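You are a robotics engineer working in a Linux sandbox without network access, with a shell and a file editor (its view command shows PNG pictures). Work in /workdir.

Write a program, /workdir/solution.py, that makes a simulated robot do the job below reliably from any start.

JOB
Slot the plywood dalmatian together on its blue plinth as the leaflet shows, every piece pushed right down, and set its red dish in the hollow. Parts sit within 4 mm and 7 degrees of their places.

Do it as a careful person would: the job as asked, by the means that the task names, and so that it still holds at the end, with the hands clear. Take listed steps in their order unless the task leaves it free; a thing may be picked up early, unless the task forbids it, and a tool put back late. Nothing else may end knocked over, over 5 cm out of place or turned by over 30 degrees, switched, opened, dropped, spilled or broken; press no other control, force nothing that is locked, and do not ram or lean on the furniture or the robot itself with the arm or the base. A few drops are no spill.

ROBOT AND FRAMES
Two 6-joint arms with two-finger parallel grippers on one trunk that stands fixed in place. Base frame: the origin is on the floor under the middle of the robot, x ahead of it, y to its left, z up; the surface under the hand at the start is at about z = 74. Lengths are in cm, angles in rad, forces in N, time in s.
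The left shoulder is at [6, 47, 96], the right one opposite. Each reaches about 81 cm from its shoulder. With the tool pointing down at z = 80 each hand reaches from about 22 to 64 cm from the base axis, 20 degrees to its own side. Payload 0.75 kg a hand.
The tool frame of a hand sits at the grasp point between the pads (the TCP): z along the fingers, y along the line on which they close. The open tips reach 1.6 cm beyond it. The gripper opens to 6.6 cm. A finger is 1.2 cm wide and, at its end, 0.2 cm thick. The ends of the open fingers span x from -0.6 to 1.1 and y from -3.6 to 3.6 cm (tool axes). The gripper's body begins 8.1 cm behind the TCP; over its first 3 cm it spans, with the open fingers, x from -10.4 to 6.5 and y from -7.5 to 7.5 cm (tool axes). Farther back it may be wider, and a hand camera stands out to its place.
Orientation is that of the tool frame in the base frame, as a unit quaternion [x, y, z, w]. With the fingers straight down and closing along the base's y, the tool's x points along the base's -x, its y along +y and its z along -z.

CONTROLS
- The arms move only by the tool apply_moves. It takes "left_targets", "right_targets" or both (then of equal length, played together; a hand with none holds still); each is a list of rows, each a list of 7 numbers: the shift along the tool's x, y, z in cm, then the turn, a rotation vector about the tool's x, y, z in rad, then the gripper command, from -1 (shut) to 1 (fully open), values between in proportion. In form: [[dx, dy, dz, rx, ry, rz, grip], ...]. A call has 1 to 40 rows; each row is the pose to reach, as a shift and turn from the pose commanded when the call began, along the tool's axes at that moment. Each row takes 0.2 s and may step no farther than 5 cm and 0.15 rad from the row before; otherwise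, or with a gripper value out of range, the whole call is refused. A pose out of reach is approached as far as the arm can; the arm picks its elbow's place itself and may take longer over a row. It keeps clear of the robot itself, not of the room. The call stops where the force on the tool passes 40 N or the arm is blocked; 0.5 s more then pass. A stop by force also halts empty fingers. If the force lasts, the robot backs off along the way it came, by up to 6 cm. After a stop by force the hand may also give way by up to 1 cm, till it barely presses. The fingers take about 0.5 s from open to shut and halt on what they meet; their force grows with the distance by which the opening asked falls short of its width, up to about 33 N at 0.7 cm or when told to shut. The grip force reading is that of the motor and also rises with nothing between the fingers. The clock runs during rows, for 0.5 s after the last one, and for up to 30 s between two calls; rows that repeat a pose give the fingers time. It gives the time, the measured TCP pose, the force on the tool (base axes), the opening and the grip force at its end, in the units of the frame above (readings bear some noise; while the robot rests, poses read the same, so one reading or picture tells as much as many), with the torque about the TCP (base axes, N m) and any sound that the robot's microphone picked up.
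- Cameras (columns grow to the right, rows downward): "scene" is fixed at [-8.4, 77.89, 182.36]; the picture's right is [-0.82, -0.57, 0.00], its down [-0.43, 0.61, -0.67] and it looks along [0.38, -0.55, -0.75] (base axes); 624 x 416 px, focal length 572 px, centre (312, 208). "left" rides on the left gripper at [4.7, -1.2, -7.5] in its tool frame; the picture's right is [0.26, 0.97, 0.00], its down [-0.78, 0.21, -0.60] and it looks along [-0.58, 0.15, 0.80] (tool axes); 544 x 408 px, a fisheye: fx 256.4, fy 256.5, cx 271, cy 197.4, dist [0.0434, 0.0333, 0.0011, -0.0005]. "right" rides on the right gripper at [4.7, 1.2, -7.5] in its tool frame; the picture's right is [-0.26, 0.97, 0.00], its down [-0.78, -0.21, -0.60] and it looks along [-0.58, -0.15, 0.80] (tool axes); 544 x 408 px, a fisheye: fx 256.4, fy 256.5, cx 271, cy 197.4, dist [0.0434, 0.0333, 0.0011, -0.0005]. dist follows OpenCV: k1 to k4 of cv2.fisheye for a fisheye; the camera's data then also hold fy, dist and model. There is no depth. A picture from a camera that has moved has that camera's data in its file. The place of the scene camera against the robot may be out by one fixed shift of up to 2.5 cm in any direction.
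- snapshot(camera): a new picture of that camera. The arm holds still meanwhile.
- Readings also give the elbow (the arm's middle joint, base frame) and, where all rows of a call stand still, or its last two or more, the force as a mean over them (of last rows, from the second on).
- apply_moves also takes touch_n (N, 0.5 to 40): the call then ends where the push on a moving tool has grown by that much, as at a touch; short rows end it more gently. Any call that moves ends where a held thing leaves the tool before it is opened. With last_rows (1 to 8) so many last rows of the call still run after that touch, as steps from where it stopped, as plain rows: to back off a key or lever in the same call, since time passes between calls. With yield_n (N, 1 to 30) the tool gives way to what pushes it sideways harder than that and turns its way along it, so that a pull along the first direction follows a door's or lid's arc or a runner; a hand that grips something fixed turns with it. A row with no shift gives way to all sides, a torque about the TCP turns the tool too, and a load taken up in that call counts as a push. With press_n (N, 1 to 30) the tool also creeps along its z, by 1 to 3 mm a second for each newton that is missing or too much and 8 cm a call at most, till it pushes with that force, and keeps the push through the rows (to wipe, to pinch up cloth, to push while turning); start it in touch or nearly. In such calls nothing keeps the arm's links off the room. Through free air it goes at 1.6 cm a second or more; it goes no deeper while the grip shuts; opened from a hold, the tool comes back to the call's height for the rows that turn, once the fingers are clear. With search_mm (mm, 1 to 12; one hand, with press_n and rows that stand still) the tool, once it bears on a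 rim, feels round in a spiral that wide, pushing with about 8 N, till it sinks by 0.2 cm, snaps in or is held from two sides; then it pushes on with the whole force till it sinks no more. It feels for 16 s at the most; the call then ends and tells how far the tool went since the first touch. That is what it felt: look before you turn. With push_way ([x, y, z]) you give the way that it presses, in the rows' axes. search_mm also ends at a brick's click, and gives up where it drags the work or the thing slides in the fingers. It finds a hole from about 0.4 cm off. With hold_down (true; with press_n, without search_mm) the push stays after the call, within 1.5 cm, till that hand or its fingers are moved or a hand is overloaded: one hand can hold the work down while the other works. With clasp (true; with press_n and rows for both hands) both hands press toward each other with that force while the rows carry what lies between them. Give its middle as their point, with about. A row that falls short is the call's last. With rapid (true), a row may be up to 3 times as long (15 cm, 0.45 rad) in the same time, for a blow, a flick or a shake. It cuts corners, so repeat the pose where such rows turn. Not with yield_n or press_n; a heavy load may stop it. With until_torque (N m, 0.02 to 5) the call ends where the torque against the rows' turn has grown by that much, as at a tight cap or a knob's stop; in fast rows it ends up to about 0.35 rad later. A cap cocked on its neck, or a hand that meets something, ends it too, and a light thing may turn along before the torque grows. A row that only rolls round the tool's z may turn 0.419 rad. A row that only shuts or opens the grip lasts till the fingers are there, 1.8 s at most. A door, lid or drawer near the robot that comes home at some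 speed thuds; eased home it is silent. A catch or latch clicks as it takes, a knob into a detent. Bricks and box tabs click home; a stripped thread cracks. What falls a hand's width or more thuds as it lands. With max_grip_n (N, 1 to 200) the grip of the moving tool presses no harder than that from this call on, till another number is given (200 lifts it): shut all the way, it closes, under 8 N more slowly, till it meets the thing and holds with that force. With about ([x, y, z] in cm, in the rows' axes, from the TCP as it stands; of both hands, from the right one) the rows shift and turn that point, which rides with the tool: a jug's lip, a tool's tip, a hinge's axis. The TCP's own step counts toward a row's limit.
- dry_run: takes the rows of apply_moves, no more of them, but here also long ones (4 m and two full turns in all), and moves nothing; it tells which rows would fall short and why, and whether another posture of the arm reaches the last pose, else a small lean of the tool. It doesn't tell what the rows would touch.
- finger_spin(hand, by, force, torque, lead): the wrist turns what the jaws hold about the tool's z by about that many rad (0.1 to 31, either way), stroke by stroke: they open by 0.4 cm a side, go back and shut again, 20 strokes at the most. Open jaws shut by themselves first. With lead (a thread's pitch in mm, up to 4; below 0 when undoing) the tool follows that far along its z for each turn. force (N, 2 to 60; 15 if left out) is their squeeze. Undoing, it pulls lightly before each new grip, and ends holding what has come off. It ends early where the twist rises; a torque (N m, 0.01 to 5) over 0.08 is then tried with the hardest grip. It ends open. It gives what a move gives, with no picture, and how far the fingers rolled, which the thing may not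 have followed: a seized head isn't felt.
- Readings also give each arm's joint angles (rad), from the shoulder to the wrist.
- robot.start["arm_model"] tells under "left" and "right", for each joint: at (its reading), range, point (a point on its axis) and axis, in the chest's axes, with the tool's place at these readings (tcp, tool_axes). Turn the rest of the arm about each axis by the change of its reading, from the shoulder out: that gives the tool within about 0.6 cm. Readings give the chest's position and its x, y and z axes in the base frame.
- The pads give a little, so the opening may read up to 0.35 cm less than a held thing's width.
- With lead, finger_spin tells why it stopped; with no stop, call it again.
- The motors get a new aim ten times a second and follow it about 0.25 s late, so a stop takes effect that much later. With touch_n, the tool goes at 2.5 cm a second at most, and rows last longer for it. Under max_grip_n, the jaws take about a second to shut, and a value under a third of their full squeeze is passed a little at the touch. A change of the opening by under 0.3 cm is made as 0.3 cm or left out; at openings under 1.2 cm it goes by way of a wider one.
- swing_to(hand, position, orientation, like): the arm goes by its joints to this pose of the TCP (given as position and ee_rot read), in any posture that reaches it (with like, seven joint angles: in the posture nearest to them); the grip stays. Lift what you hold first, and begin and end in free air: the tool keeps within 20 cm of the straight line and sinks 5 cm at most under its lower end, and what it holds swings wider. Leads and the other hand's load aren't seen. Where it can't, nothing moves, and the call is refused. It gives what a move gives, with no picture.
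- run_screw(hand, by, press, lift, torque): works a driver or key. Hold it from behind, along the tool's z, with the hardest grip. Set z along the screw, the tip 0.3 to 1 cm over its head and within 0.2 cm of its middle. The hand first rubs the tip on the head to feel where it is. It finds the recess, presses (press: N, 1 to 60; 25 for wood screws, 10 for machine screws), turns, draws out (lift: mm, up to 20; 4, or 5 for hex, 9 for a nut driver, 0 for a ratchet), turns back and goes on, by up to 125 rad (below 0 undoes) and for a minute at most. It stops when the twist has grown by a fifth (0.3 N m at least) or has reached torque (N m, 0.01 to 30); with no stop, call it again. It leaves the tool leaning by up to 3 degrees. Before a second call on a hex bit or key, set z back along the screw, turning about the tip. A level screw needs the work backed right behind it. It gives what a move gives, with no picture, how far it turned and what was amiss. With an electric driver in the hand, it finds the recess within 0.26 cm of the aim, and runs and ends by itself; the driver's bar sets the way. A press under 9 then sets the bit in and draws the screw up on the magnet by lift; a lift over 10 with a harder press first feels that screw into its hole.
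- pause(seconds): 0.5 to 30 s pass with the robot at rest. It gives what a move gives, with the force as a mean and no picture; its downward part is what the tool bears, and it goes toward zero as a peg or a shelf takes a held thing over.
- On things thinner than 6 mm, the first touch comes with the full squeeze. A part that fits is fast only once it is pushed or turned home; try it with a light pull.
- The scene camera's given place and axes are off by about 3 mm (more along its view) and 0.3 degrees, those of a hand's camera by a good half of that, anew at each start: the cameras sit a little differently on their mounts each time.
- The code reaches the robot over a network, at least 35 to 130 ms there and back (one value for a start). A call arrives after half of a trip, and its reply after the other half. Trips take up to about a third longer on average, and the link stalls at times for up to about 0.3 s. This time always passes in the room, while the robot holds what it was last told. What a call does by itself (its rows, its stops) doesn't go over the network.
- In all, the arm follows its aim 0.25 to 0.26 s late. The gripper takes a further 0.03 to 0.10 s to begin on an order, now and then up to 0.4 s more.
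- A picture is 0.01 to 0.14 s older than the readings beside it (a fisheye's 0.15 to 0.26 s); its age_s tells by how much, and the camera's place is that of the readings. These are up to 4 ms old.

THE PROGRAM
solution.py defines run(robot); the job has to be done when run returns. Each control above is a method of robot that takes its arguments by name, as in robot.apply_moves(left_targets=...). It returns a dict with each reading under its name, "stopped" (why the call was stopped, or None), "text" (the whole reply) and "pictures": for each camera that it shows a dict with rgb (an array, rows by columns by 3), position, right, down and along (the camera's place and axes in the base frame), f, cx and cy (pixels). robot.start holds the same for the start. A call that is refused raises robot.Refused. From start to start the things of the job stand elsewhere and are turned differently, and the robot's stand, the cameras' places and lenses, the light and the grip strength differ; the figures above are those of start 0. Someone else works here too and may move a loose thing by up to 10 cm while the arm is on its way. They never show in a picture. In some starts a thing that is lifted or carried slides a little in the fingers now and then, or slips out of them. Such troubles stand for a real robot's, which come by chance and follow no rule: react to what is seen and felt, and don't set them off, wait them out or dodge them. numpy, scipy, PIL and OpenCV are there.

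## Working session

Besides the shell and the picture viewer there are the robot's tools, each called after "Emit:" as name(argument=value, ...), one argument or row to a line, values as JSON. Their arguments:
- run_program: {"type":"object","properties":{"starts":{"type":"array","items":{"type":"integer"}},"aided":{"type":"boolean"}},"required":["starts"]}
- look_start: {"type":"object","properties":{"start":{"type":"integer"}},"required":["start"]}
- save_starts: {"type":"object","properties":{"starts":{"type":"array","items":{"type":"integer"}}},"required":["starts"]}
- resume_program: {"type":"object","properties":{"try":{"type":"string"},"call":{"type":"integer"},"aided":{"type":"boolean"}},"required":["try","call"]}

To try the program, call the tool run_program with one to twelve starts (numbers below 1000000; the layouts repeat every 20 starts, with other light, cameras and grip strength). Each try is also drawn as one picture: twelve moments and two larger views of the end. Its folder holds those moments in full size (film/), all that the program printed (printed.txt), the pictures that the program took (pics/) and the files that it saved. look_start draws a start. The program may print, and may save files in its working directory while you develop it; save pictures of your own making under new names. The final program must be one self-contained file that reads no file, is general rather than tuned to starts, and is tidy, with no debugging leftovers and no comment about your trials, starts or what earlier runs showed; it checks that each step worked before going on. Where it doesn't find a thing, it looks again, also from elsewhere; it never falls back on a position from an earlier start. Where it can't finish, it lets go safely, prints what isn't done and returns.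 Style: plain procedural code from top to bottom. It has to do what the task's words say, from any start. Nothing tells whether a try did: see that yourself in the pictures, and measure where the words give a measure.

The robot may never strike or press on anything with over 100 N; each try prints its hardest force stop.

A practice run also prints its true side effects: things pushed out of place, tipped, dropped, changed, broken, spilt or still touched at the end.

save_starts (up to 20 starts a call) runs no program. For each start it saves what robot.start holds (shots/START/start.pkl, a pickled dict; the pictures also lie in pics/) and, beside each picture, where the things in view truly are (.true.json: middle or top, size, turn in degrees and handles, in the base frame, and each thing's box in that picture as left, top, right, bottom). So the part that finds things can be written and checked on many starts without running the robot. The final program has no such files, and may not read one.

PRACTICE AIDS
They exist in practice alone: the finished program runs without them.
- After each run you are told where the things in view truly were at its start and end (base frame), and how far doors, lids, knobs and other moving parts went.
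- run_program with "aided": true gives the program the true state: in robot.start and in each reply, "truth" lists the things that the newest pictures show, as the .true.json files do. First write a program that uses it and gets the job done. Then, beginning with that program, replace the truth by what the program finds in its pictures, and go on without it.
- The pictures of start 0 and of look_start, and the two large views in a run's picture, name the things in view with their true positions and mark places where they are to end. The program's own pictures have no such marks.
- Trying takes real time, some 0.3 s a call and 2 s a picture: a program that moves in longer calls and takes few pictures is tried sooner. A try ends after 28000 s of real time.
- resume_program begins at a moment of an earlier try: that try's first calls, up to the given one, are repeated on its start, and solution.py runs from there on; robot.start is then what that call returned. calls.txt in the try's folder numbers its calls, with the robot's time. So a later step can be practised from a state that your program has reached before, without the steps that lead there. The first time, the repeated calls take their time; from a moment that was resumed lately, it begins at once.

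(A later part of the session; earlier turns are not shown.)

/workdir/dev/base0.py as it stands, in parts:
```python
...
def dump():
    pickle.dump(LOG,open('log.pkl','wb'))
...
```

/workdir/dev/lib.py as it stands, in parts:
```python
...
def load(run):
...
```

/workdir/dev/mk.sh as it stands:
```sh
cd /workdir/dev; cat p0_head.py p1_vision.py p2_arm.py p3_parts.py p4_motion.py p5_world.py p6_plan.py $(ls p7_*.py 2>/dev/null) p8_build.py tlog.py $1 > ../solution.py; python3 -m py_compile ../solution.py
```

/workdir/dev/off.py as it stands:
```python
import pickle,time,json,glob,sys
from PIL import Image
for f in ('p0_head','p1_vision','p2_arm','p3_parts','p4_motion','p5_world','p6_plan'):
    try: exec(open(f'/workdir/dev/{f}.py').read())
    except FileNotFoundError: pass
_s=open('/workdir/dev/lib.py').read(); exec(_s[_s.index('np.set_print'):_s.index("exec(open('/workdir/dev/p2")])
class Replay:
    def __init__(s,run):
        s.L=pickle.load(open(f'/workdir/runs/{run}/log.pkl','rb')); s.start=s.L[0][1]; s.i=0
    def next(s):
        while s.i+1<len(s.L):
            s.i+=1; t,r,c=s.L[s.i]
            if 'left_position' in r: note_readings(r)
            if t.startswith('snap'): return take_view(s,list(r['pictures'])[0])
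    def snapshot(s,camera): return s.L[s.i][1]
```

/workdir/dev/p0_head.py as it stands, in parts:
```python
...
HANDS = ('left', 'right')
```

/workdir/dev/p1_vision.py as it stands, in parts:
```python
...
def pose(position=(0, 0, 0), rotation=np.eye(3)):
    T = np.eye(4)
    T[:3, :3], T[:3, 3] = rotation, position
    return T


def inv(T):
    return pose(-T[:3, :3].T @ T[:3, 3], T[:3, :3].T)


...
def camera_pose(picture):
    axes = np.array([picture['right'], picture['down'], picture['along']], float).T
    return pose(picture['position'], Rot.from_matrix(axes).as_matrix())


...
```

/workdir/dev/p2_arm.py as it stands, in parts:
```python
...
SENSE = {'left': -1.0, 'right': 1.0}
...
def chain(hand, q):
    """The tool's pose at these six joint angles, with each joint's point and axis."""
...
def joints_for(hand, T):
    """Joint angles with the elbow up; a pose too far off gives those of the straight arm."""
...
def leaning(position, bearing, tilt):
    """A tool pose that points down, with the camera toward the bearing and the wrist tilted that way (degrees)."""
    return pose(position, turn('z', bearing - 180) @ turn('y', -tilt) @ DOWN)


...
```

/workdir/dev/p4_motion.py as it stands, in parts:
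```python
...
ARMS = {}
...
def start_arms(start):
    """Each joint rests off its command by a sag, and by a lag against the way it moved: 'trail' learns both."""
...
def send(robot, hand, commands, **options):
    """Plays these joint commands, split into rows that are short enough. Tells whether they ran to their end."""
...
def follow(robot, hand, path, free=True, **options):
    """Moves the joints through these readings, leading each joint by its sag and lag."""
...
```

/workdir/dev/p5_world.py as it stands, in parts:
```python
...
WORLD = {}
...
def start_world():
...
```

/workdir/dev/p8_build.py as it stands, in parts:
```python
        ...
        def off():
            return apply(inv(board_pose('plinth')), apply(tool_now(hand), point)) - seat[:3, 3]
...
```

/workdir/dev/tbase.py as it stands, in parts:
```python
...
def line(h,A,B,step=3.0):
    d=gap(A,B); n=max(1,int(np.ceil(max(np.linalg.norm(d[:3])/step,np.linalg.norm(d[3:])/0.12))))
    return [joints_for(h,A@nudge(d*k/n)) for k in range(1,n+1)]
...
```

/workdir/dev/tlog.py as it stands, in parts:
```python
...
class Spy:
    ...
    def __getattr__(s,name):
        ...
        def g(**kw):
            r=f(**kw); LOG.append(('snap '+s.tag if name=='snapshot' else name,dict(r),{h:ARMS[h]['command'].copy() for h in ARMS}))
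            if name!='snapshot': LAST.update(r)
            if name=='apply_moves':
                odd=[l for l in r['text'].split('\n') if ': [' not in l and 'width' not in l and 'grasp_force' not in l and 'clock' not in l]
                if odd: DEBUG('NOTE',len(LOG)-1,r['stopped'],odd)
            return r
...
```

View /tmp/x.png

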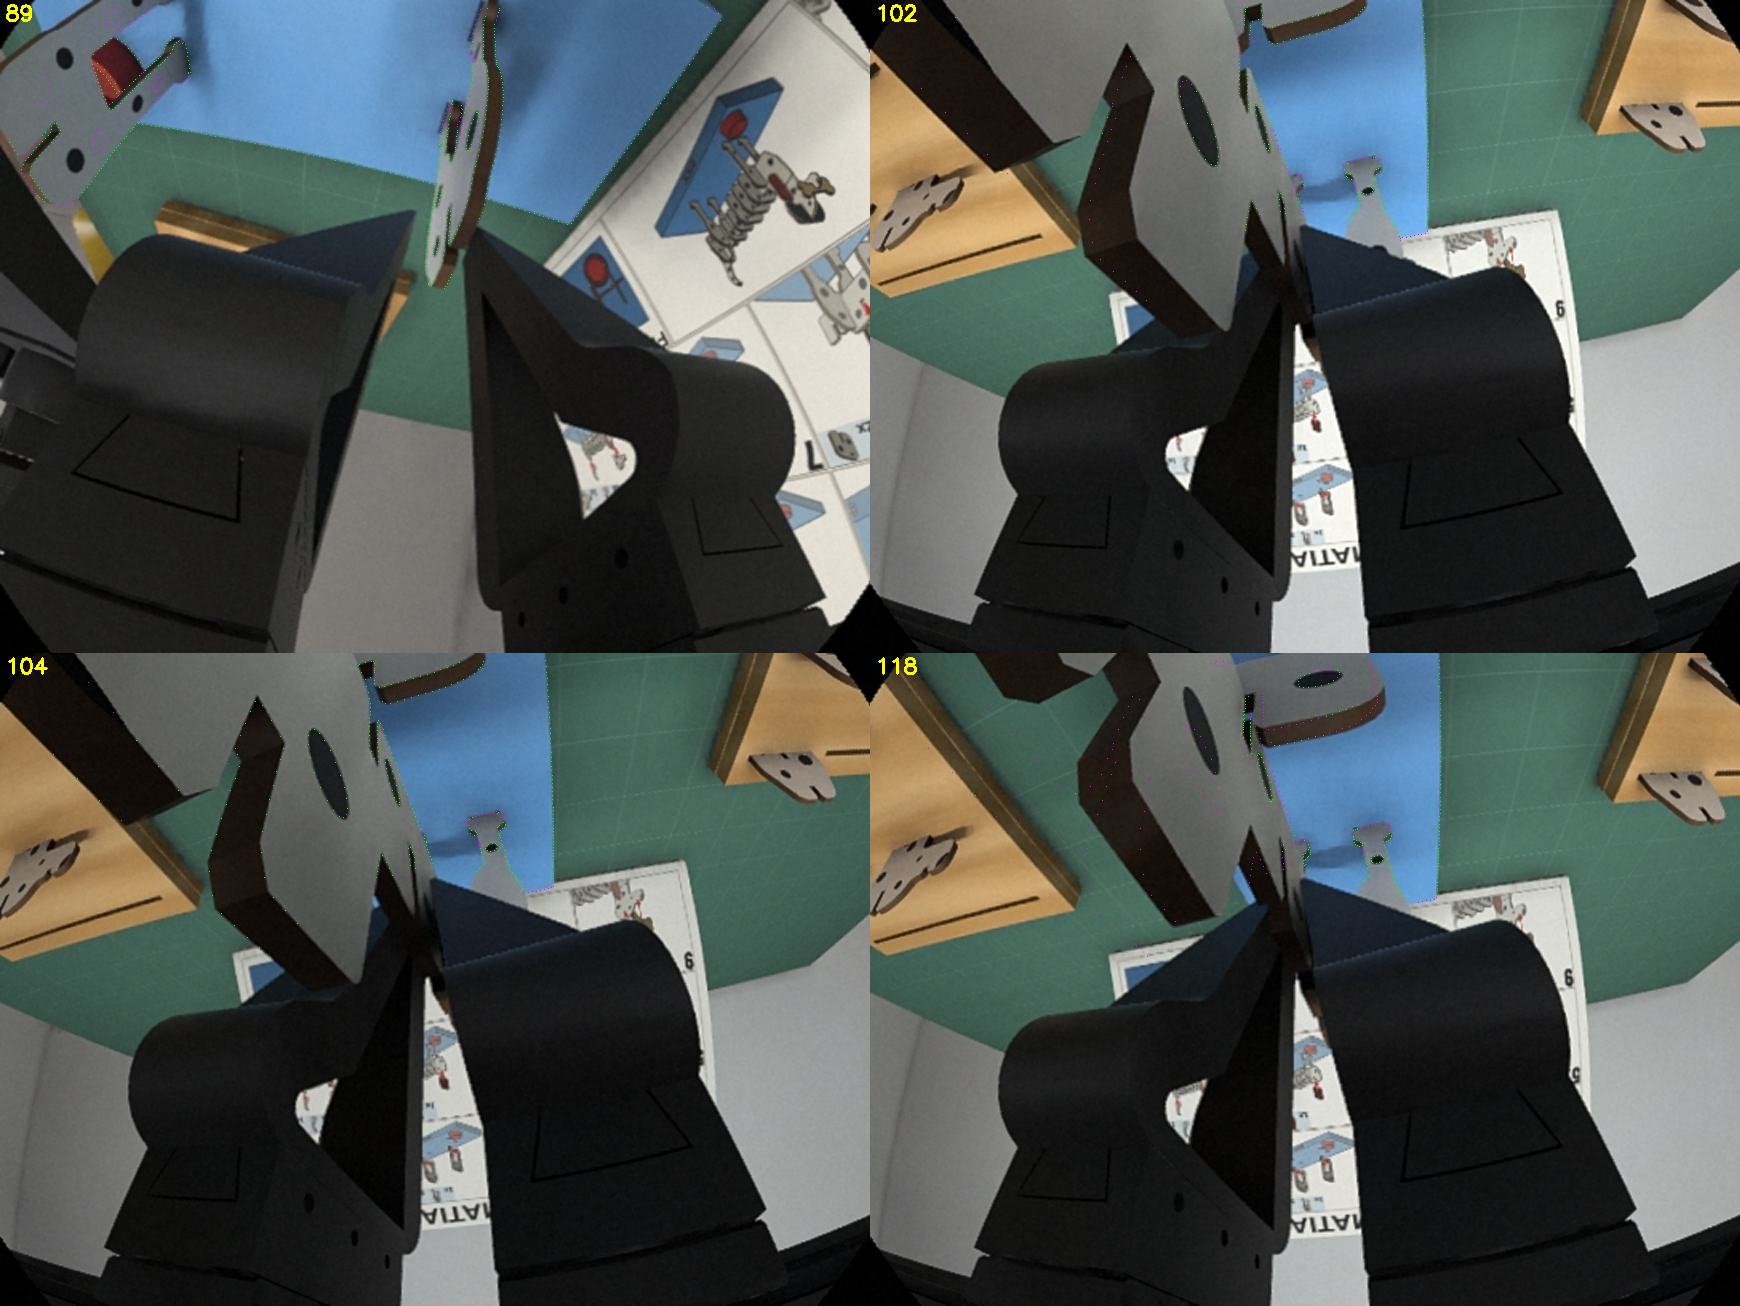

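```bash
cd /workdir; sed -i "s/LOG.append(('snap '+s.tag if name=='snapshot' else name,dict(r),{h:ARMS\[h\]\['command'\].copy() for h in ARMS}))/LOG.append(('snap '+s.tag if name=='snapshot' else name,dict(r),{h:ARMS[h]['command'].copy() for h in ARMS}))/" dev/tlog.py; cat > dev/jl.py <<'E'
import sys
exec(open('/workdir/dev/off.py').read())
L=pickle.load(open(f'/workdir/runs/{sys.argv[1]}/log.pkl','rb')); h=sys.argv[2]; a,b=int(sys.argv[3]),int(sys.argv[4])
np.set_printoptions(precision=0,suppress=True,formatter={'float':lambda x:f'{x:5.0f}'})
def Q(r): return joints_for(h,pose(r[h+'_position'],Rot.from_quat(r[h+'_ee_rot']).as_matrix()))
pq=pc=None
for i in range(a,b):
    t,r,c=L[i]
    if t!='apply_moves': continue
    q=Q(r); cmd=L[i+1][2][h]
    if pq is not None: print(i,'dq',(q-pq)*1e3,'dc',(cmd-pc)*1e3,'c-q',(cmd-q)*1e3,r[h+'_force'])
    pq,pc=q,cmd
E
python3 dev/jl.py 010_start3 left 44 67; echo; python3 dev/jl.py 010_start3 right 91 118
```

```text
45 dq [ -260   870  -366   513  -503 -2107] dc [ -268   870  -350   505  -520 -2105] c-q [   -1     6     8   -13    -6     8] [0.4, -0.5, 2.0]
47 dq [   -4    79    43    24  -103   -77] dc [   -5    79    43    26  -106   -81] c-q [   -2     7     9   -11    -9     4] [0.9, 0.5, 2.5]
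48 dq [    0     2     1    -1    -1     0] dc [    0     0     0     0     0     0] c-q [   -2     5     8   -10    -8     4] [-1.0, 0.0, 2.7]
49 dq [   -3   -31   -21   -27    62    44] dc [    0   -54   -32   -28    65    50] c-q [    1   -18    -3   -11    -5    10] [1.3, 0.3, -2.6]
51 dq [  744   152  -287  -168  -219   863] dc [  743   172  -275  -146  -218   846] c-q [   -1     3     9    11    -4    -7] [0.6, 0.0, 1.4]
53 dq [   -2     1     9     6   -16     0] dc [    5    -6    10     4   -14    14] c-q [    5    -4     9     9    -1     6] [1.5, -1.3, 0.0]
55 dq [    1     1     2    -3    -1     3] dc [    1    -1     1     0    -0     0] c-q [    5    -5     8    11     0     4] [2.4, -1.1, 0.7]
56 dq [    0    -1     9     2    -6    -0] dc [    0     0     0     0     4     2] c-q [    4    -4    -1     9    10     6] [4.0, -3.4, 0.1]
57 dq [   -0     0    -5   -14     8     9] dc [    0     0   -11   -10     0     0] c-q [    4    -4    -6    13     2    -4] [-2.7, 4.0, -0.3]
58 dq [    0    -1    -4     8     3    -7] dc [    0     0    -5     7     0    -8] c-q [    4    -4    -7    12    -1    -5] [-2.2, 2.5, -0.4]
59 dq [    0     1    -3     4    -0     2] dc [    0     0     0     2    -4     3] c-q [    4    -4    -4    10    -4    -4] [-2.5, 3.2, -0.4]
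60 dq [   -0     1    -1    -3     1     0] dc [    0     0    14     0     0     0] c-q [    4    -5    12    13    -5    -5] [0.6, -0.9, 0.4]
61 dq [    0    12     6     9   -16    -5] dc [   -0    21     9     9   -22   -14] c-q [    4     5    14    13   -11   -14] [0.5, -0.9, 2.7]
62 dq [    0    16     9    16   -28   -20] dc [    0    16     8    10   -22   -13] c-q [    4     4    13     7    -6    -7] [0.7, -1.7, 2.7]
63 dq [   -1     3     0     6    -5    -7] dc [   -0     9     4     6   -12    -7] c-q [    4     9    17     6   -13    -7] [-0.4, 0.5, 6.5]
65 dq [    1     6     4    -5    -5     1] dc [    0     0     0     0     0     0] c-q [    4     4    13    12    -7    -8] [1.2, -0.9, 2.5]
66 dq [    0   -61   -46   -60   116    68] dc [    0   -82   -70   -55   126    68] c-q [    3   -18   -11    17     3    -7] [-0.3, 0.6, -3.1]

93 dq [    0   109    28   -10  -119    30] dc [  -11   106    30    -6  -119    31] c-q [   -7     4    12    -8     1     9] [1.8, 2.3, 3.6]
94 dq [   -5    -2     0    11    -1    -1] dc [   -9   -10     2    12     0     1] c-q [  -12    -5    14    -7     2    11] [3.6, 3.3, 2.3]
95 dq [   -2    -1     3    -2     6     3] dc [   -3     0     0    -9    13     0] c-q [  -13    -4    11   -14     9     8] [3.2, 4.0, 1.7]
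96 dq [   -8     1    -1    -1    -0     2] dc [    0     0     0     0   -13     0] c-q [   -5    -4    12   -13    -3     5] [2.0, 3.0, 2.0]
97 dq [   -1    -0     0     1    -1    -6] dc [   13     0     0     0     0    -9] c-q [    9    -4    11   -14    -3     2] [3.0, 1.5, 4.1]
98 dq [    2    -0    -1    -4    -3    -2] dc [    0     0     0     0     0     0] c-q [    8    -4    12   -10     1     3] [4.9, 1.3, 1.0]
99 dq [    1   -30    -7    13    61   -15] dc [    0   -46   -22    16    63   -21] c-q [    6   -20    -2    -7     3    -2] [3.7, 0.9, -3.1]
101 dq [  515   -60  -283   -90  -159 -1180] dc [  510   -39  -263   -82  -171 -1171] c-q [    1     1    18     1    -9     6] [1.8, 1.3, 1.8]
103 dq [    0     9    10   -10   -32    25] dc [    4     8    12   -20   -32    27] c-q [    5     0    20    -8   -10     9] [0.1, 1.3, 1.8]
105 dq [    1    -1     3    -2     7    -1] dc [    0     4   -22    11    14   -17] c-q [    4     5    -5     5    -3    -7] [-4.2, -6.7, 0.9]
106 dq [    0     3    -3     6   -15    -9] dc [    0     0     0     0   -15    -6] c-q [    4     2    -2    -1    -3    -4] [-0.4, -0.8, 1.1]
107 dq [   -3    -0     1   -11     9    -3] dc [  -12     0    -2    -8    17     0] c-q [   -5     2    -5     1     5    -1] [-0.6, 0.6, 1.2]
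108 dq [    1     0     0    14    -5     0] dc [   10     0     0    11   -14    10] c-q [    5     2    -5    -2    -4     9] [-2.5, -3.2, 0.2]
109 dq [   -0     1    -2   -12     6     5] dc [    0     0     0    -8    11     0] c-q [    5     1    -2     1     1     4] [-0.8, -2.4, 0.3]
110 dq [    1    -0    -0     0    -6    -2] dc [    0     0     0     2   -11   -10] c-q [    4     1    -2     3    -4    -3] [-3.9, -7.5, -1.9]
111 dq [    0     6    22     2   -19     9] dc [    0    10    35    -6   -20    20] c-q [    4     6    11    -5    -5     8] [1.7, 1.1, 1.9]
112 dq [   -0     6    13    -8   -21    12] dc [    0     8    10    -4   -16     9] c-q [    5     7     8    -1    -0     5] [0.7, 1.6, 1.9]
113 dq [    1    12    -2    -6    -6     8] dc [    0     8   -12    -4   -16     9] c-q [    4     4    -2     1   -10     5] [-2.7, -7.7, 0.3]
114 dq [    2     7     3    -1    -8     7] dc [    0     9    29    -4   -15     9] c-q [    2     5    24    -2   -17     7] [-0.9, -0.1, 4.7]
115 dq [    8    -2    18    -3   -19    11] dc [    0     9     8    -5   -15     9] c-q [   -6    16    14    -4   -14     4] [-4.1, -1.9, 8.2]
116 dq [    2     1     3    -4    -9     8] dc [  -10    11     7    -5   -17    10] c-q [  -18    26    18    -5   -22     6] [-7.3, -3.0, 16.2]
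117 dq [  -14   -23   -57    26   103   -66] dc [    0   -67   -87    31   126   -72] c-q [   -4   -19   -13    -1     1     0] [-0.5, -0.7, -3.9]
```

```bash
cd /workdir; python3 - <<'E'
exec(open('/workdir/dev/off.py').read())
L=pickle.load(open('/workdir/runs/010_start3/log.pkl','rb'))
np.set_printoptions(precision=1,suppress=True,formatter={'float':lambda x:f'{x:6.1f}'})
h='right'
print({k:v for k,v in L[105][1].items() if k not in('pictures','truth','text')})
print({k:v for k,v in L[104][1]['pictures'][h].items() if k!='rgb'})
m=inv(pose(L[0][1][h+'_position'],Rot.from_quat(L[0][1][h+'_ee_rot']).as_matrix()))@camera_pose(L[0][1]['pictures'][h])
for i in list(range(51,64))+list(range(101,113)):
    t,r,c=L[i]
    if t!='apply_moves':
        if h in r['pictures']: print(i,'cam',(joints_for(h,camera_pose(r['pictures'][h])@inv(m))-j)*1e3)
        continue
    q=joints_for(h,pose(r[h+'_position'],Rot.from_quat(r[h+'_ee_rot']).as_matrix())); j=np.array(r[h+'_joint angles'])[[0,1,3,4,5,6]]
    print(i,(q-j)*1e3,j*1e3, (chain(h,j)[0][:3,3]-r[h+'_position'])*10)
E
```

```text
{'stopped': None, 'clock': 198.6, 'left_position': [23.85, 37.86, 103.71], 'left_ee_rot': [-0.007, 1.0, -0.023, 0.013], 'left_force': [0.9, 0.1, 0.3], 'left_wrist_torque': [0.0, -0.05, -0.02], 'left_gripper_width': 1.45, 'left_grasp_force': 0.1, 'left_joint angles': [0.442, -0.557, 0.0, 2.161, 0.031, 1.496, 0.454], 'left_elbow': [-3.8, 51.6, 124.59], 'right_position': [38.7, 0.2, 89.94], 'right_ee_rot': [0.03, 0.98, 0.033, 0.196], 'right_force': [-4.2, -6.7, 0.9], 'right_wrist_torque': [0.06, -0.05, 0.02], 'right_gripper_width': 0.34, 'right_grasp_force': 27.1, 'right_joint angles': [1.075, 0.675, 0.0, 1.143, -0.358, 1.105, 1.264], 'right_elbow': [17.09, -26.4, 115.71], "right joints allow a turn about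 the tool's z of": [1.745, -4.189], 'chest position': [0.03, 0.0, 96.01], 'chest axes': [[1.0, 0.0, 0.0], [0.0, 1.0, 0.0], [0.0, 0.0, 1.0]]}
{'position': array([  31.6,    1.5,   95.2]), 'right': array([   0.3,    0.9,    0.2]), 'down': array([   0.5,   -0.3,    0.8]), 'along': array([   0.8,   -0.1,   -0.5]), 'f': 256.4, 'cx': 271.0, 'cy': 197.4, 'fy': 256.5, 'dist': array([   0.0,    0.0,    0.0,   -0.0]), 'model': 'fisheye', 'age_s': 0.244}
51 [  -2.1   -0.0    0.6   -0.3   -1.2    1.2] [ 414.0 -536.0 2161.0   96.0 1485.0  476.0] [  -0.3    0.4    0.2]
53 [  -0.1   -0.0    0.6   -0.3   -1.2    1.2] [ 412.0 -536.0 2161.0   96.0 1485.0  476.0] [  -0.1    0.0    0.2]
55 [  -0.5   -0.1    1.0   -0.3   -1.5    0.8] [ 412.0 -536.0 2161.0   96.0 1485.0  476.0] [  -0.1    0.1    0.3]
56 [   1.5    0.1    0.7   -2.1   -0.7    2.9] [ 412.0 -536.0 2161.0   96.0 1485.0  476.0] [  -0.0    0.1    0.3]
57 [   1.5    0.1    0.7   -2.1   -0.7    2.9] [ 412.0 -536.0 2161.0   96.0 1485.0  476.0] [  -0.0    0.1    0.3]
58 [   1.0    0.0    0.8   -2.1   -0.7    2.5] [ 412.0 -536.0 2161.0   96.0 1485.0  476.0] [  -0.0    0.2    0.3]
59 [   1.0    0.0    1.1   -0.1   -1.0    2.4] [ 412.0 -536.0 2161.0   94.0 1485.0  476.0] [   0.1   -0.1    0.3]
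60 [   0.7   -0.4    0.4   -0.1   -0.8    2.2] [ 412.0 -536.0 2162.0   94.0 1485.0  476.0] [   0.0   -0.1    0.0]
61 [   0.7   -0.4    0.4   -0.1   -0.8    2.2] [ 412.0 -536.0 2162.0   94.0 1485.0  476.0] [   0.0   -0.1    0.0]
62 [   0.3   -0.6    0.5   -0.1   -0.7   -0.3] [ 412.0 -536.0 2162.0   94.0 1485.0  478.0] [   0.0   -0.0    0.0]
63 [   0.3   -0.6    0.5   -0.1   -0.7   -0.3] [ 412.0 -536.0 2162.0   94.0 1485.0  478.0] [   0.0   -0.0    0.0]
101 [   0.3   -0.1    1.2   -1.2   -1.4    0.7] [1073.0  667.0 1129.0 -346.0 1131.0 1239.0] [  -0.0   -0.0    0.2]
102 cam [   1.0    0.1    1.5   -2.0   -0.2    3.7]
103 [   0.4    1.7   -2.9    0.5    1.6    0.4] [1073.0  674.0 1143.0 -358.0 1096.0 1264.0] [   0.1   -0.4    0.1]
104 cam [   1.3   -0.4    2.0   -1.8   -0.9    2.5]
105 [  -0.6    0.1    0.6   -1.2   -0.0   -0.9] [1075.0  675.0 1143.0 -358.0 1105.0 1264.0] [  -0.4    0.4    0.2]
106 [  -0.2   -0.7    0.2   -0.5   -0.7    2.7] [1075.0  679.0 1140.0 -353.0 1091.0 1251.0] [  -0.2   -0.0   -0.4]
107 [  -0.2   -0.8    0.9   -1.1   -1.7    1.1] [1072.0  679.0 1140.0 -363.0 1101.0 1250.0] [  -0.3   -0.0   -0.3]
108 [   0.4   -0.7    1.0   -1.2    0.4    1.5] [1072.0  679.0 1140.0 -349.0 1094.0 1250.0] [   0.1    0.2   -0.1]
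109 [   0.1    0.3   -1.5   -0.7    0.5    1.2] [1072.0  679.0 1140.0 -361.0 1100.0 1255.0] [  -0.2   -0.2   -0.4]
110 [   0.8    0.1    0.3   -1.3   -1.7    2.8] [1072.0  679.0 1138.0 -360.0 1096.0 1251.0] [   0.1   -0.4    0.0]
111 [   0.8    0.7   -1.1   -1.3    0.6    2.7] [1072.0  684.0 1161.0 -358.0 1075.0 1260.0] [   0.1   -0.3   -0.0]
112 [   0.4   -0.1    2.2   -0.1   -1.7    2.4] [1072.0  691.0 1171.0 -367.0 1056.0 1272.0] [   0.3    0.1    0.6]
```

```bash
cd /workdir; cat > dev/jl.py <<'E'
import sys
exec(open('/workdir/dev/off.py').read())
L=pickle.load(open(f'/workdir/runs/{sys.argv[1]}/log.pkl','rb')); h=sys.argv[2]; a,b=int(sys.argv[3]),int(sys.argv[4])
np.set_printoptions(formatter={'float':lambda x:f'{x:4.0f}'})
def Q(r): return np.array(r[h+'_joint angles'])[[0,1,3,4,5,6]]
pq=pc=None
for i in range(a,b):
    t,r,c=L[i]
    if t!='apply_moves': continue
    q=Q(r); cmd=L[i+1][2][h]
    T,P,A=chain(h,q); tau=-(np.cross(A,(T[:3,3]-P)/100)@r[h+'_force']+A@r[h+'_wrist_torque'])
    if pq is not None: print(i,'dq',(q-pq)*1e3,'c-q',(cmd-q)*1e3,'tau',tau*100)
    pq,pc=q,cmd
E
python3 dev/jl.py 010_start3 left 44 90; echo; python3 dev/jl.py 010_start3 right 91 114
```

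```text
45 dq [-260  868 -365  514 -508 -2107] c-q [  -2    8    7  -13   -4    7] tau [ -15   80   63  -21   -2   -3]
47 dq [  -4   80   42   24 -103  -78] c-q [  -3    7    7  -11   -7    5] tau [  34  108   85  -10   10   -2]
48 dq [  -2    2    0    0    0    0] c-q [  -1    5    7  -11   -7    5] tau [  -6  116   44  -18   -8   -4]
49 dq [  -1  -30  -23  -28   65   43] c-q [  -0  -19   -2  -11   -7   11] tau [  23 -100  -26   23   24    9]
51 dq [ 741  150 -286 -166 -218  861] c-q [   1    3    9    9   -7   -4] tau [  28   69   49   -3    8   -3]
53 dq [   0    2    9    2  -18    5] c-q [   6   -5   10   11   -2    5] tau [  19   15   59   11   32   12]
55 dq [   2    0    3    0   -3    0] c-q [   4   -6    8   11    1    5] tau [  67   51   91   20   45   13]
56 dq [   0    0    7    2   -2    0] c-q [   4   -6    1    9    6    7] tau [  77   48  165    8   95    8]
57 dq [   0    0   -5  -16    9   12] c-q [   4   -6   -4   15   -3   -5] tau [  -9  -49 -154   15  -80    4]
58 dq [   0    0   -3    9    1   -9] c-q [   4   -6   -6   13   -4   -4] tau [ -31  -64 -133    3  -79   -2]
59 dq [   0    0   -2    7   -1    0] c-q [   4   -6   -4    8   -6   -1] tau [ -22  -66 -151   10  -85   -2]
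60 dq [   0    0    0   -5   -2    2] c-q [   4   -6   10   13   -4   -3] tau [  -1   40   57   -1   30    5]
61 dq [   0   10    5    8  -16   -3] c-q [   4    6   14   14  -10  -14] tau [   3  150  118  -17   31   -6]
62 dq [   2   18    9   16  -24  -20] c-q [   2    4   13    8   -8   -8] tau [ -17  159  143  -24   40   -3]
63 dq [   0    3    0    3   -7   -7] c-q [   2    9   17   10  -13   -8] tau [  -3  320  170  -26    4   -8]
65 dq [   0    6    3   -1   -4    0] c-q [   2    3   14   11   -9   -8] tau [  31  140  120  -16   32   -7]
66 dq [   0  -62  -45  -61  115   67] c-q [   2  -17  -11   17    2   -7] tau [  -3 -165 -120   17  -27    7]
68 dq [-948 -204  339  206  259 -1075] c-q [  -4    5    2  -13    1    2] tau [   5   67   60  -15    1   -5]
70 dq [   0   91   15    3  -82  -51] c-q [  -3    4    6  -16   -1    3] tau [  -2  108  113  -40   20   -7]
71 dq [   0    0    0    0    0   -5] c-q [  -3    4    6  -16   -1    8] tau [  17  141   58   -3  -13   -1]
72 dq [   0  -31  -26  -24   64   38] c-q [  -3  -22   -2  -10   -3    7] tau [ -53 -172 -113   12    4    6]
74 dq [ 751  481 -900 -159   39  950] c-q [  -4   -2   21    9   -8   -5] tau [  65  144  117    1   46   -4]
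76 dq [   0    2   19   10  -18   -2] c-q [  -7   -8   20   10   -9   -7] tau [   9   89  120  -14   67   -3]
78 dq [  -2    0    8    0   -3   -2] c-q [  -5  -11   19   13  -14   -9] tau [   9   90  145  -13   90   -3]
79 dq [  -2    0  -12    7    0   -9] c-q [  -3  -11   13    6  -18   -2] tau [ -51  -82 -195   10 -149   -3]
80 dq [   0    0   18   -8  -12    2] c-q [  -0  -11   12    6   -6    3] tau [  37   70  160  -13  114    0]
81 dq [   0    0   -6    0    8    5] c-q [  -0  -11   -2   12   -5   -2] tau [ -19 -130 -192   26 -117    4]
82 dq [   0    0   -5   10    2    0] c-q [  -0  -11    3    8   -7   -5] tau [ -37  -71  -64    4  -33    3]
83 dq [   0   10    5    5  -17   -8] c-q [  -1   -4   27    3  -16   -6] tau [  11  119   96  -12   34   -4]
84 dq [   0    9   20    0  -25   -7] c-q [  -1   -2   19    4  -12   -9] tau [  -6  111  121  -24   62   -5]
85 dq [  -2    0    5    9  -12   -5] c-q [   2    4   19    3  -10   -9] tau [   5  515  347  -58   73   -6]
87 dq [   0    7    2   -2    3   -4] c-q [   2   -3   17    5  -13   -5] tau [ -17   81   -6  -16  -35  -10]
88 dq [   0  -33  -63  -29  109   47] c-q [   2  -24  -11    8   -0   -0] tau [  58 -207 -103   37    4    7]

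93 dq [   0  108   26  -10 -121   31] c-q [  -6    6   12   -9    3   10] tau [ -57  200  159   -3   26    5]
94 dq [  -4    0    0    9    0   -1] c-q [ -11   -4   14   -7    3   12] tau [ -74  199  227   21   92    7]
95 dq [  -1    0    2    0    7    5] c-q [ -13   -4   12  -16    9    7] tau [-100  176  219  -12   99   -0]
96 dq [  -9    0    1   -2   -2    0] c-q [  -4   -4   11  -14   -2    7] tau [ -83  141  149  -14   48    3]
97 dq [   2   -1    0    0    0   -2] c-q [   7   -3   11  -14   -2   -0] tau [   3  242  199   29   38   -5]
98 dq [   0    0    0   -4   -5   -3] c-q [   7   -3   11  -10    3    3] tau [  49  128  189   49   77   -8]
99 dq [   0  -30   -8   14   61  -18] c-q [   7  -20   -3   -8    5    0] tau [  34  -69   74   27   94   -4]
101 dq [ 516  -59 -285  -89 -155 -1178] c-q [   1    1   19   -0  -11    7] tau [  38  102  100   32   34    7]
103 dq [   0    7   14  -12  -35   25] c-q [   5    2   17   -8   -8    9] tau [ -38  103   85   -5   26    0]
105 dq [   2    1    0    0    9    0] c-q [   3    5   -4    3   -3   -8] tau [  18   11 -165  -13 -140   -0]
106 dq [   0    4   -3    5  -14  -13] c-q [   3    1   -1   -2   -4   -1] tau [  16   56   13   -1  -17   -9]
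107 dq [  -3    0    0  -10   10   -1] c-q [  -5    1   -4   -0    4    0] tau [ -55   78   55  -10   22    2]
108 dq [   0    0    0   14   -7    0] c-q [   5    1   -4   -3   -4   10] tau [ -11  -21 -104   -7  -83    2]
109 dq [   0    0    0  -12    6    5] c-q [   5    1   -4    1    2    5] tau [  38    3  -52    1  -45    1]
110 dq [   0    0   -2    1   -4   -4] c-q [   5    1   -2    2   -6   -1] tau [  61 -158 -279  -17 -169    1]
111 dq [   0    5   23    2  -21    9] c-q [   5    6   10   -6   -5   10] tau [  39  118  108   32   37    6]
112 dq [   0    7   10   -9  -19   12] c-q [   5    7   10   -1   -2    7] tau [ -21  112  101    7   33    4]
113 dq [   1   12    0   -5   -7    9] c-q [   4    3   -2   -0  -11    7] tau [ 119  -60 -221    7 -166    8]
```

```bash
cd /workdir; cat dev/t2.py | cut -c1-200; cat dev/t3.py | cut -c1-200; cat dev/tbase.py | cut -c1-200 | head -40; ls runs/007_start3 runs/008_start3; sed -n 1,5p runs/010_start3/calls.txt | cut -c1-200
```

```text
def run(robot):
    note(robot.start,'start')
    for h in HANDS: ARM[h]['cmd']=ARM[h]['q'].copy()
    goto(robot,'left',leaning((30,40,100),180,0),1)
    h='right'; a=ARM[h]
    def plinth():
        P=truth(robot.snapshot(camera='scene'),'blue dog plinth')[0]; return pose(P['centre'],turn('z',P['yaw'])),(P['centre'],P['yaw'],P['tilt'])
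    B,_=plinth(); p=apply(B,(-11.17,-3.29,1.4)); az=200
    goto(robot,h,leaning(p+(0,0,6),az,0),-1)
    for z in np.arange(3,0.7,-.4):
        r=goto(robot,h,leaning(p+(0,0,z),az,0),-1,hold=2); print(round(z,1),a['read'][:3,3]-p,r['right_force'])
    T=leaning(p+(0,0,z),az,0)
    r=goto(robot,h,T,1,hold=5); print('open',a['read'][:3,3]-p,r['right_force'],r['right_gripper_width'],r['right_grasp_force'],plinth()[1])
    note(robot.snapshot(camera=h),'snap in hollow')
    B0=B
    for name,d in [('turn',(0,0,0,0,0,.15))]*4+[('back',(0,0,0,0,0,-.15))]*4+[('side',(0,2,0,0,0,0))]*3+[('fwd',(2,0,0,0,0,0))]*2:
        B=B@nudge(np.array(d,float))
        r=goto(robot,h,B@inv(B0)@T,1,step=.7,hold=2)
        print(name,B[:2,3],round(np.degrees(np.arctan2(B[1,0],B[0,0]))),plinth()[1],'lag',gap(chain(h,a['cmd'])[0],a['read'])*[1,1,1,57,57,57],r['right_force'],r['right_wrist_torque'],r['right_gripper
    T=chain(h,a['cmd'])[0]; goto(robot,h,T,-1,hold=3); T[2,3]+=6; goto(robot,h,T,-1)
    B,_=plinth()
    goto(robot,h,leaning(apply(B,(-10,-9,6)),270,15),-1)
    for v in (-9,-7.5,-6.5,-5.5,-4.5,-3.5,-2.5,-1.5):
        r=goto(robot,h,leaning(apply(B,(-10,v,1.0)),270,15),-1,step=.7,hold=2); print('push',apply(inv(B),a['read'][:3,3]),r['right_force'],plinth()[1])
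    T=chain(h,a['cmd'])[0]; T[2,3]+=6; goto(robot,h,T,-1)
    pickle.dump(LOG,open('log.pkl','wb'))

def main(robot):
    start_arms(robot.start)
    for h in HANDS: follow(robot,h,[joints_for(h,leaning((24,-38*SENSE[h],106),180,0))])
    for h in HANDS:
        s=-SENSE[h]
        for p,b,t in [((38,32,104),180,-10),((30,14,103),180-30,10),((36,4,100),180-50,15),((40,14,102),180+10,-5),((24,38,106),180,0)]:
            T=leaning((p[0],s*p[1],p[2]),180+s*(b-180),t)
            follow(robot,h,[joints_for(h,T)]); print(h,round(stretch(h,T),1),ARMS[h]['read'][:3,3]-T[:3,3],ARMS[h]['trail'].T*1e3)
            robot.snapshot(camera=h)
import pickle, time
np.set_printoptions(precision=2,suppress=True,linewidth=200)
ARM={}
LOG=[]
G={}
def note(r,tag=''):
    if 'left_position' in r:
        G['r']=r
        for h in HANDS:
            a=ARM.setdefault(h,{})
            a['read']=pose(r[h+'_position'],Rot.from_quat(r[h+'_ee_rot']).as_matrix())
            a['q']=joints_for(h,a['read'])
    LOG.append((tag,{k:v for k,v in r.items()},{h:ARM[h].get('cmd') for h in HANDS}))
def send(robot,h,qs,grip,tag='',hold=1,**kw):
    a=ARM[h]; T0=chain(h,a['cmd'])[0]
    rows=[[float(x) for x in gap(T0,chain(h,q)[0])]+[grip] for q in qs]
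    rows+=[rows[-1]]*hold
    r=robot.apply_moves(**{h+'_targets':rows},**kw)
    a['cmd']=qs[-1]; note(r,tag)
    if r['stopped'] or 'as far as' in r['text']:
        print('STOP',r['stopped'],[l for l in r['text'].split('\n') if ': [' not in l]); a['cmd']=a['q'].copy()
    return r
def line(h,A,B,step=3.0):
    d=gap(A,B); n=max(1,int(np.ceil(max(np.linalg.norm(d[:3])/step,np.linalg.norm(d[3:])/0.12))))
    return [joints_for(h,A@nudge(d*k/n)) for k in range(1,n+1)]
def goto(robot,h,T,grip,step=3.0,tag='',**kw):
    return send(robot,h,line(h,chain(h,ARM[h]['cmd'])[0],T,step),grip,tag,**kw)
def leaning(p,az,tilt):
    """camera side toward azimuth az, wrist leaning that way"""
    return pose(p,turn('z',az-180)@turn('y',-tilt)@DOWN)
def truth(r,name): return [t for t in r['truth'] if t['name']==name]
runs/007_start3:
calls.txt
film
film.png
log.pkl
pics
printed.txt
solution.py

runs/008_start3:
calls.txt
film
film.png
log.pkl
pics
printed.txt
solution.py
1 5.0 s apply_moves
2 10.1 s apply_moves
3 13.9 s apply_moves
4 13.9 s snapshot
5 19.0 s apply_moves
```

```bash
cd /workdir; cat > dev/t5.py <<'E'

def Q(h): return np.array(LAST[h+'_joint angles'])[[0,1,3,4,5,6]]
def main(robot):
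    start_arms(robot.start); start_world(); WORLD['back']=90
    rng=np.random.default_rng(0); R={}
    for h in HANDS: follow(robot,h,[joints_for(h,leaning((24,-38*SENSE[h],104),180,0))])
    h='right'; q0=joints_for(h,leaning((38.7,0,90),180,25)); ARMS[h]['grip']=0
    follow(robot,h,[q0])
    def rec(k): R.setdefault(k,[]).append((ARMS[h]['command'].copy(),Q(h),ARMS[h]['read'][:3,3].copy()))
    L=np.array([5,12,9,5,4,6])*1e-3
    # staircases, one joint at a time
    for j in range(6):
        c=q0.copy()
        for s in [1]*12+[-1]*14+[1]*10:
            c=c.copy(); c[j]+=s*L[j]*0.4; send(robot,h,[c]); rec(('stair',j))
    # decaying dither
    for amp,n,hold in ((2.0,12,1),(2.0,10,2),(1.5,16,2)):
        for t in range(14):
            c=q0+rng.normal(size=6)*0.004
            rows=[]
            for k in range(n): rows+=[c+L*amp*(1-k/n)*(-1)**k]*hold
            send(robot,h,rows+[c]); rec(('dither',amp,n,hold))
    # back off and approach slowly
    for back,n in ((0.02,2),(0.02,8),(0.01,8)):
        for t in range(14):
            c=q0+rng.normal(size=6)*0.004
            b=c-2*L-back
            send(robot,h,[b,b,b]+list(np.linspace(b,c,n+1)[1:])+[c]); rec(('approach',back,n))
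    pickle.dump(R,open('R.pkl','wb'))
E
sh dev/mk.sh t5.py
```

```text
(no output)
```

Emit:
run_program(
  starts=[3],
  aided=true,
)

```text
start 3: the program ran to its end; ended at 503 s after 303 calls; force stops 0; side effects: none; picture: runs/011_start3/film.png
truly, at the start (base frame, cm): blue dog plinth middle [41.6, 0.6, 75.4], turned 2.0 degrees; hind legs middle [46.8, 38.7, 80.7], turned -90.0 degrees; front legs middle [46.8, 30.5, 80.7], turned -90.0 degrees; rump middle [46.8, 23.3, 77.9], turned -90.0 degrees; large rib middle [39.3, 38.7, 78.2], turned -90.0 degrees; small rib middle [39.3, 30.7, 77.4], turned -90.0 degrees; large rib middle [39.3, 23.5, 78.2], turned -90.0 degrees; black ears middle [31.8, 38.7, 77.3], turned -90.0 degrees; large rib middle [31.8, 30.5, 78.2], turned -90.0 degrees; small rib middle [31.8, 23.3, 77.4], turned -90.0 degrees; backbone middle [47.2, -29.6, 78.4], turned -94.0 degrees; dog head middle [40.2, -22.9, 78.5], turned -94.0 degrees; dog tail middle [39.6, -31.2, 78.5], turned -94.0 degrees; red collar middle [39.1, -37.5, 77.7], turned -94.0 degrees; plywood bone middle [32.8, -22.3, 76.7], turned -94.0 degrees; toy dog dish middle [32.8, -33.5, 76.4], turned -94.0 degrees
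truly, at the end (base frame, cm): blue dog plinth middle [41.6, 0.6, 75.4], turned 2.0 degrees; hind legs middle [46.8, 38.7, 80.7], turned -90.0 degrees; front legs middle [46.8, 30.5, 80.7], turned -90.0 degrees; rump middle [46.8, 23.3, 77.9], turned -90.0 degrees; large rib middle [39.3, 38.7, 78.2], turned -90.0 degrees; small rib middle [39.3, 30.7, 77.4], turned -90.0 degrees; large rib middle [39.3, 23.5, 78.2], turned -90.0 degrees; black ears middle [31.8, 38.7, 77.3], turned -90.0 degrees; large rib middle [31.8, 30.5, 78.2], turned -90.0 degrees; small rib middle [31.8, 23.3, 77.4], turned -90.0 degrees; backbone middle [47.2, -29.6, 78.4], turned -94.0 degrees; dog head middle [40.2, -22.9, 78.5], turned -94.0 degrees; dog tail middle [39.6, -31.2, 78.5], turned -94.0 degrees; red collar middle [39.1, -37.5, 77.7], turned -94.0 degrees; plywood bone middle [32.8, -22.3, 76.7], turned -94.0 degrees; toy dog dish middle [32.8, -33.5, 76.4], turned -94.0 degrees
```

```bash
cd /workdir; cat runs/011_start3/debug.txt | head; python3 - <<'E'
exec(open('/workdir/dev/off.py').read())
R=pickle.load(open('runs/011_start3/R.pkl','rb'))
for k,v in R.items():
    c=np.array([x[0] for x in v]); q=np.array([x[1] for x in v]); p=np.array([x[2] for x in v])
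    if k[0]=='stair':
        j=k[1]; print(k,'c-q',' '.join(f'{x:.0f}' for x in (c-q)[:,j]*1e3)); print('      dq',' '.join(f'{x:.0f}' for x in np.diff(q[:,j])*1e3),' others range',np.ptp(q,axis=0)*1e3)
    else:
        e=p-np.array([chain('right',x)[0][:3,3] for x in c])
        print(k,'mean',((c-q).mean(0)*1e3).round(1),'sd',((c-q).std(0)*1e3).round(1),'tip sd',e.std(0))
E
```

```text
('stair', 0) c-q -7 -5 -3 -1 1 3 5 5 5 4 4 3 1 -1 -3 -5 -7 -8 -8 -3 -3 -5 -5 -6 -6 -6 -4 -2 0 2 4 6 6 6 3 5
      dq 0 0 0 0 0 0 2 2 3 2 3 0 0 0 0 0 -1 -2 -7 -2 0 -2 -1 -2 -2 0 0 0 0 0 0 2 2 5 0  others range [19. 12. 35.  5. 21.  7.]
('stair', 1) c-q -7 -2 3 6 6 8 4 6 2 7 6 9 1 -3 -8 -13 -18 -23 -27 -24 -25 -25 -26 -27 -27 -21 -16 -11 -7 -2 3 8 9 6 6 9
      dq 0 0 2 5 2 9 3 9 0 5 2 3 0 0 0 0 0 0 -8 -4 -5 -4 -3 -5 -11 0 0 0 0 0 0 4 7 5 2  others range [ 7. 40. 14.  5. 20.  6.]
('stair', 2) c-q -0 3 5 6 9 2 5 7 10 6 10 7 4 -0 -4 -7 0 -0 2 3 3 1 -2 4 2 -1 2 6 8 6 3 5 2 6 7 9
      dq 0 2 2 1 11 0 2 0 8 0 6 0 0 0 0 -11 -3 -6 -5 -3 -2 0 -10 -2 0 0 0 2 5 7 1 7 0 2 2  others range [ 0.  7. 42.  5. 20.  7.]
('stair', 3) c-q -0 -0 2 4 6 8 5 1 3 5 2 4 -0 -2 -2 -4 -6 -8 -1 -3 -5 -7 -9 -11 -1 -1 1 -1 1 3 5 7 9 -3 -1 -0
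      dq 2 0 0 0 0 5 6 0 0 5 0 2 0 -2 0 0 0 -9 0 0 0 0 0 -12 -2 0 4 0 0 0 0 0 14 0 1  others range [ 2.  2. 28. 25. 16.  7.]
('stair', 4) c-q -5 -6 -5 -0 1 -4 -2 -1 -6 -6 -4 -4 -10 -12 -9 -9 -10 -12 -11 -7 -9 -11 1 -1 -2 1 3 4 -3 -3 -2 -0 1 -5 -3 -2
      dq 3 0 -3 0 7 0 0 7 1 0 2 4 0 -4 -2 0 0 -3 -5 0 1 -14 0 0 -5 0 0 9 2 0 0 0 8 0 0  others range [ 0.  1. 13.  9. 32.  4.]
('stair', 5) c-q 2 4 6 9 -3 -2 0 2 5 2 5 7 5 2 -0 -3 -5 -7 -5 -7 -10 -12 -3 -6 -8 -9 -6 -4 -1 2 4 7 8 5 7 9
      dq 0 0 0 14 2 0 0 0 5 0 0 0 0 0 0 0 0 -5 0 0 0 -11 0 0 -2 0 0 0 -1 0 0 1 6 0 0  others range [ 0.  2.  3.  5. 13. 21.]
('dither', 2.0, 12, 1) mean [-0.3 -9.6  3.3  0.7 -6.3 -0.4] sd [1.4 2.8 4.9 2.3 3.6 2.6] tip sd [0.1  0.09 0.18]
('dither', 2.0, 10, 2) mean [  0.  -10.6   3.    1.3  -3.2  -0.9] sd [2.  5.9 4.2 1.8 4.2 3.2] tip sd [0.08 0.11 0.28]
('dither', 1.5, 16, 2) mean [-0.  -9.8  4.7  1.  -5.6 -1.7] sd [1.5 2.9 6.8 1.4 4.2 2.6] tip sd [0.11 0.13 0.24]
('approach', 0.02, 2) mean [4.  7.1 3.3 3.  1.7 1.9] sd [ 3.6  6.9 10.3  2.3  5.7  4.1] tip sd [0.17 0.15 0.17]
('approach', 0.02, 8) mean [ 6.2  3.5  9.4  0.9 -2.6  3.2] sd [2.2 3.2 5.7 2.9 4.3 4.2] tip sd [0.1  0.06 0.11]
('approach', 0.01, 8) mean [ 4.7  3.9  8.   3.2 -3.2  0.5] sd [2.  3.  4.3 2.  3.8 3.1] tip sd [0.09 0.06 0.11]
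```

```bash
cd /workdir; python3 - <<'E'
exec(open('/workdir/dev/off.py').read())
R=pickle.load(open('runs/011_start3/R.pkl','rb'))
for k in [('stair',0),('stair',3)]:
    v=R[k]; c=np.array([x[0] for x in v]); q=np.array([x[1] for x in v]); p=np.array([x[2] for x in v])
    for j in range(6): print(k,j,' '.join(f'{x:3.0f}' for x in (c-q)[:,j]*1e3))
    e=p-np.array([chain('right',x)[0][:3,3] for x in c])
    for j in range(3): print('  tip mm',j,' '.join(f'{x:3.0f}' for x in e[:,j]*10))
L=pickle.load(open('runs/011_start3/log.pkl','rb'))
print(L[10][1]['text'])
E
```

```text
('stair', 0) 0  -7  -5  -3  -1   1   3   5   5   5   4   4   3   1  -1  -3  -5  -7  -8  -8  -3  -3  -5  -5  -6  -6  -6  -4  -2   0   2   4   6   6   6   3   5
('stair', 0) 1 -23 -23 -22 -22 -22 -22 -22 -22 -22 -22 -20 -20 -20 -20 -20 -20 -18 -13 -13 -13 -13 -13 -13 -13 -13 -11 -11 -11 -11 -11 -11 -11 -11 -11 -11 -11
('stair', 0) 2  31  25  22  22   8   8   8   8   8   8   8   8   8   8   8   4   3  -4  -4  -4  -4  -3  -3  -3  -3  -3  -3  -1   1   1   1   1   3   3   3   3
('stair', 0) 3  -1  -1  -2  -2  -1  -1  -1  -1  -1  -1   3   1  -1  -2  -1   1   1   1   1  -2  -2  -2  -1  -1  -1  -1  -1  -1  -1  -1  -1  -1  -1  -1   3   1
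('stair', 0) 4 -21 -14 -12 -12  -5  -5  -7  -8  -8 -10 -10 -10 -10  -7  -5  -1   0   0  -5  -5  -5  -3  -3  -3  -3  -3  -3  -7  -7  -7  -7  -8  -8  -8  -3   0
('stair', 0) 5   3   3   3   3   3   3   3   3   3  -1  -1  -1  -1   1   1   1   1   1   1   1   3   3   3   3   3   3   3   3   3   1  -1  -1  -1  -1  -4  -3
  tip mm 0  -2  -1  -0   0   1   1   2   3   3   2   2   1  -0  -1  -1  -2  -3  -4  -4  -3  -3  -3  -3  -4  -3  -4  -3  -2  -1   0   1   2   2   3   2   3
  tip mm 1   4   3   3   2  -0  -1  -2  -3  -3  -3  -2  -2  -2  -0   1   1   2   1  -0  -1  -1  -1  -0   0   0   1   0  -1  -1  -2  -3  -4  -4  -4  -2  -2
  tip mm 2  -3  -5  -6  -6 -10 -10 -10 -10 -10  -9  -9  -9  -9  -9  -9  -9  -9  -9  -9  -9  -9  -8  -8  -8  -8  -8  -7  -7  -7  -7  -6  -6  -6  -6  -5  -6
('stair', 3) 0  -2  -2  -2  -2  -2  -2   0   0   0   0   0   0   0   0   0   0   0   0   0   0   0   0   0   0   0   0   0   0   0   0   0   0  -2   0   0   0
('stair', 3) 1 -11 -11 -11 -11 -11 -11 -11 -11 -11 -11 -11 -11 -11 -11 -11 -11 -11 -11 -11  -9  -9  -9  -9  -9  -9  -9  -9  -9  -9  -9  -9  -9  -9  -9  -9  -9
('stair', 3) 2 -15  -3  -3  -3  -1  -1  -1   1   4   4   8  13  13  13  13  13  13  13  13  11  11  11  11  11  10  10  10  10  10  10  10  10  10   8  10  10
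('stair', 3) 3  -0  -0   2   4   6   8   5   1   3   5   2   4  -0  -2  -2  -4  -6  -8  -1  -3  -5  -7  -9 -11  -1  -1   1  -1   1   3   5   7   9  -3  -1  -0
('stair', 3) 4  -1  -3  -5  -5  -5  -5  -1  -8 -10 -10 -15 -17 -15 -15 -12 -10 -10 -10 -10 -10 -10 -10 -10 -10  -3  -3  -3  -7  -7  -7  -7  -7  -7 -14 -14 -14
('stair', 3) 5  -3  -3  -3  -3  -3  -3  -3   1   1   1   1   1   1   1   1   1  -1  -1   1   1   1   3   3   3  -4  -3  -3  -3  -3  -3  -3  -3  -3   1   1   1
  tip mm 0  -3  -1  -1  -1  -0  -0  -0  -1   0   0   0   1   0  -0   0  -0  -0  -1   0  -0  -0  -1  -1  -1   1   0   1   0   0   1   1   1   2  -1  -0   0
  tip mm 1  -4  -2  -2  -2  -2  -2  -1  -2  -1  -1  -1  -1  -0   0   1   1   1   1   1   1   1   1   1   1   1   2   1   1   0   0   0   0  -0  -0  -0  -0
  tip mm 2 -12  -8  -7  -7  -7  -6  -7  -6  -5  -4  -4  -2  -2  -2  -2  -2  -2  -3  -2  -3  -3  -3  -3  -3  -2  -3  -2  -3  -3  -3  -2  -2  -2  -3  -3  -3
clock: 13.2
left_position: [23.55, 38.42, 103.89]
left_ee_rot: [0.0, 1.0, -0.003, 0.004]
left_force: [2.2, -1.7, 1.1]
left_wrist_torque: [0.03, 0.03, 0.06]
left_gripper_width: 6.6
left_grasp_force: 0.0
left_joint angles: [0.45, -0.552, 0.0, 2.15, 0.003, 1.534, 0.45]
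left_elbow: [-3.6, 51.61, 124.7]
right_position: [38.26, 0.24, 89.01]
right_ee_rot: [-0.006, 0.977, -0.008, 0.212]
right_force: [2.1, 3.6, -1.3]
right_wrist_torque: [0.06, 0.01, 0.02]
right_gripper_width: 0.0
right_grasp_force: 20.7
right_joint angles: [1.103, 0.716, 0.0, 1.11, -0.422, 1.161, 1.23]
right_elbow: [16.9, -25.4, 114.68]
right joints allow a turn about the tool's z of: [1.745, -4.189]
chest position: [0.03, 0.0, 96.01]
chest axes: [[1.0, 0.0, 0.0], [0.0, 1.0, 0.0], [0.0, 0.0, 1.0]]
```

```bash
cd /workdir; python3 - <<'E'
exec(open('/workdir/dev/off.py').read())
L=pickle.load(open('runs/011_start3/log.pkl','rb'))
h='right'; C=[];Qs=[];F=[];P=[];QL=[]
for i in range(4,len(L)-1):
    r=L[i][1]; C.append(L[i+1][2][h]); Qs.append(np.array(r[h+'_joint angles'])[[0,1,3,4,5,6]]); F.append(r[h+'_force']); P.append(r[h+'_position']); QL.append(np.array(r['left_joint angles'])[[0,1,3,4,5,6]])
C,Qs,F,P,QL=map(np.array,(C,Qs,F,P,QL)); E=P-np.array([chain(h,c)[0][:3,3] for c in C])
W=1500;H=130; im=np.full((H*9,W,3),255,np.uint8)
def pl(k,y,s,col):
    pts=np.c_[np.arange(len(y))*W/len(y),H*k+H/2-y*s].astype(np.int32); cv2.polylines(im,[pts],False,col,1); cv2.line(im,(0,int(H*k+H/2)),(W,int(H*k+H/2)),(200,200,200))
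for j in range(6):
    pl(j,(C[:,j]-C[0,j])*1e3,1.3,(0,0,255)); pl(j,(Qs[:,j]-C[0,j])*1e3,1.3,(255,0,0)); pl(j,(QL[:,j]-QL[0,j])*1e3,1.3,(0,160,0)); cv2.putText(im,f'j{j+1}',(2,H*j+15),0,.5,(0,0,0))
for j in range(3): pl(6+j,E[:,j],50,(255,0,0)); pl(6+j,F[:,j],5,(0,160,0))
Image.fromarray(im).save('/tmp/x.png')
E
```

```text
(no output)
```

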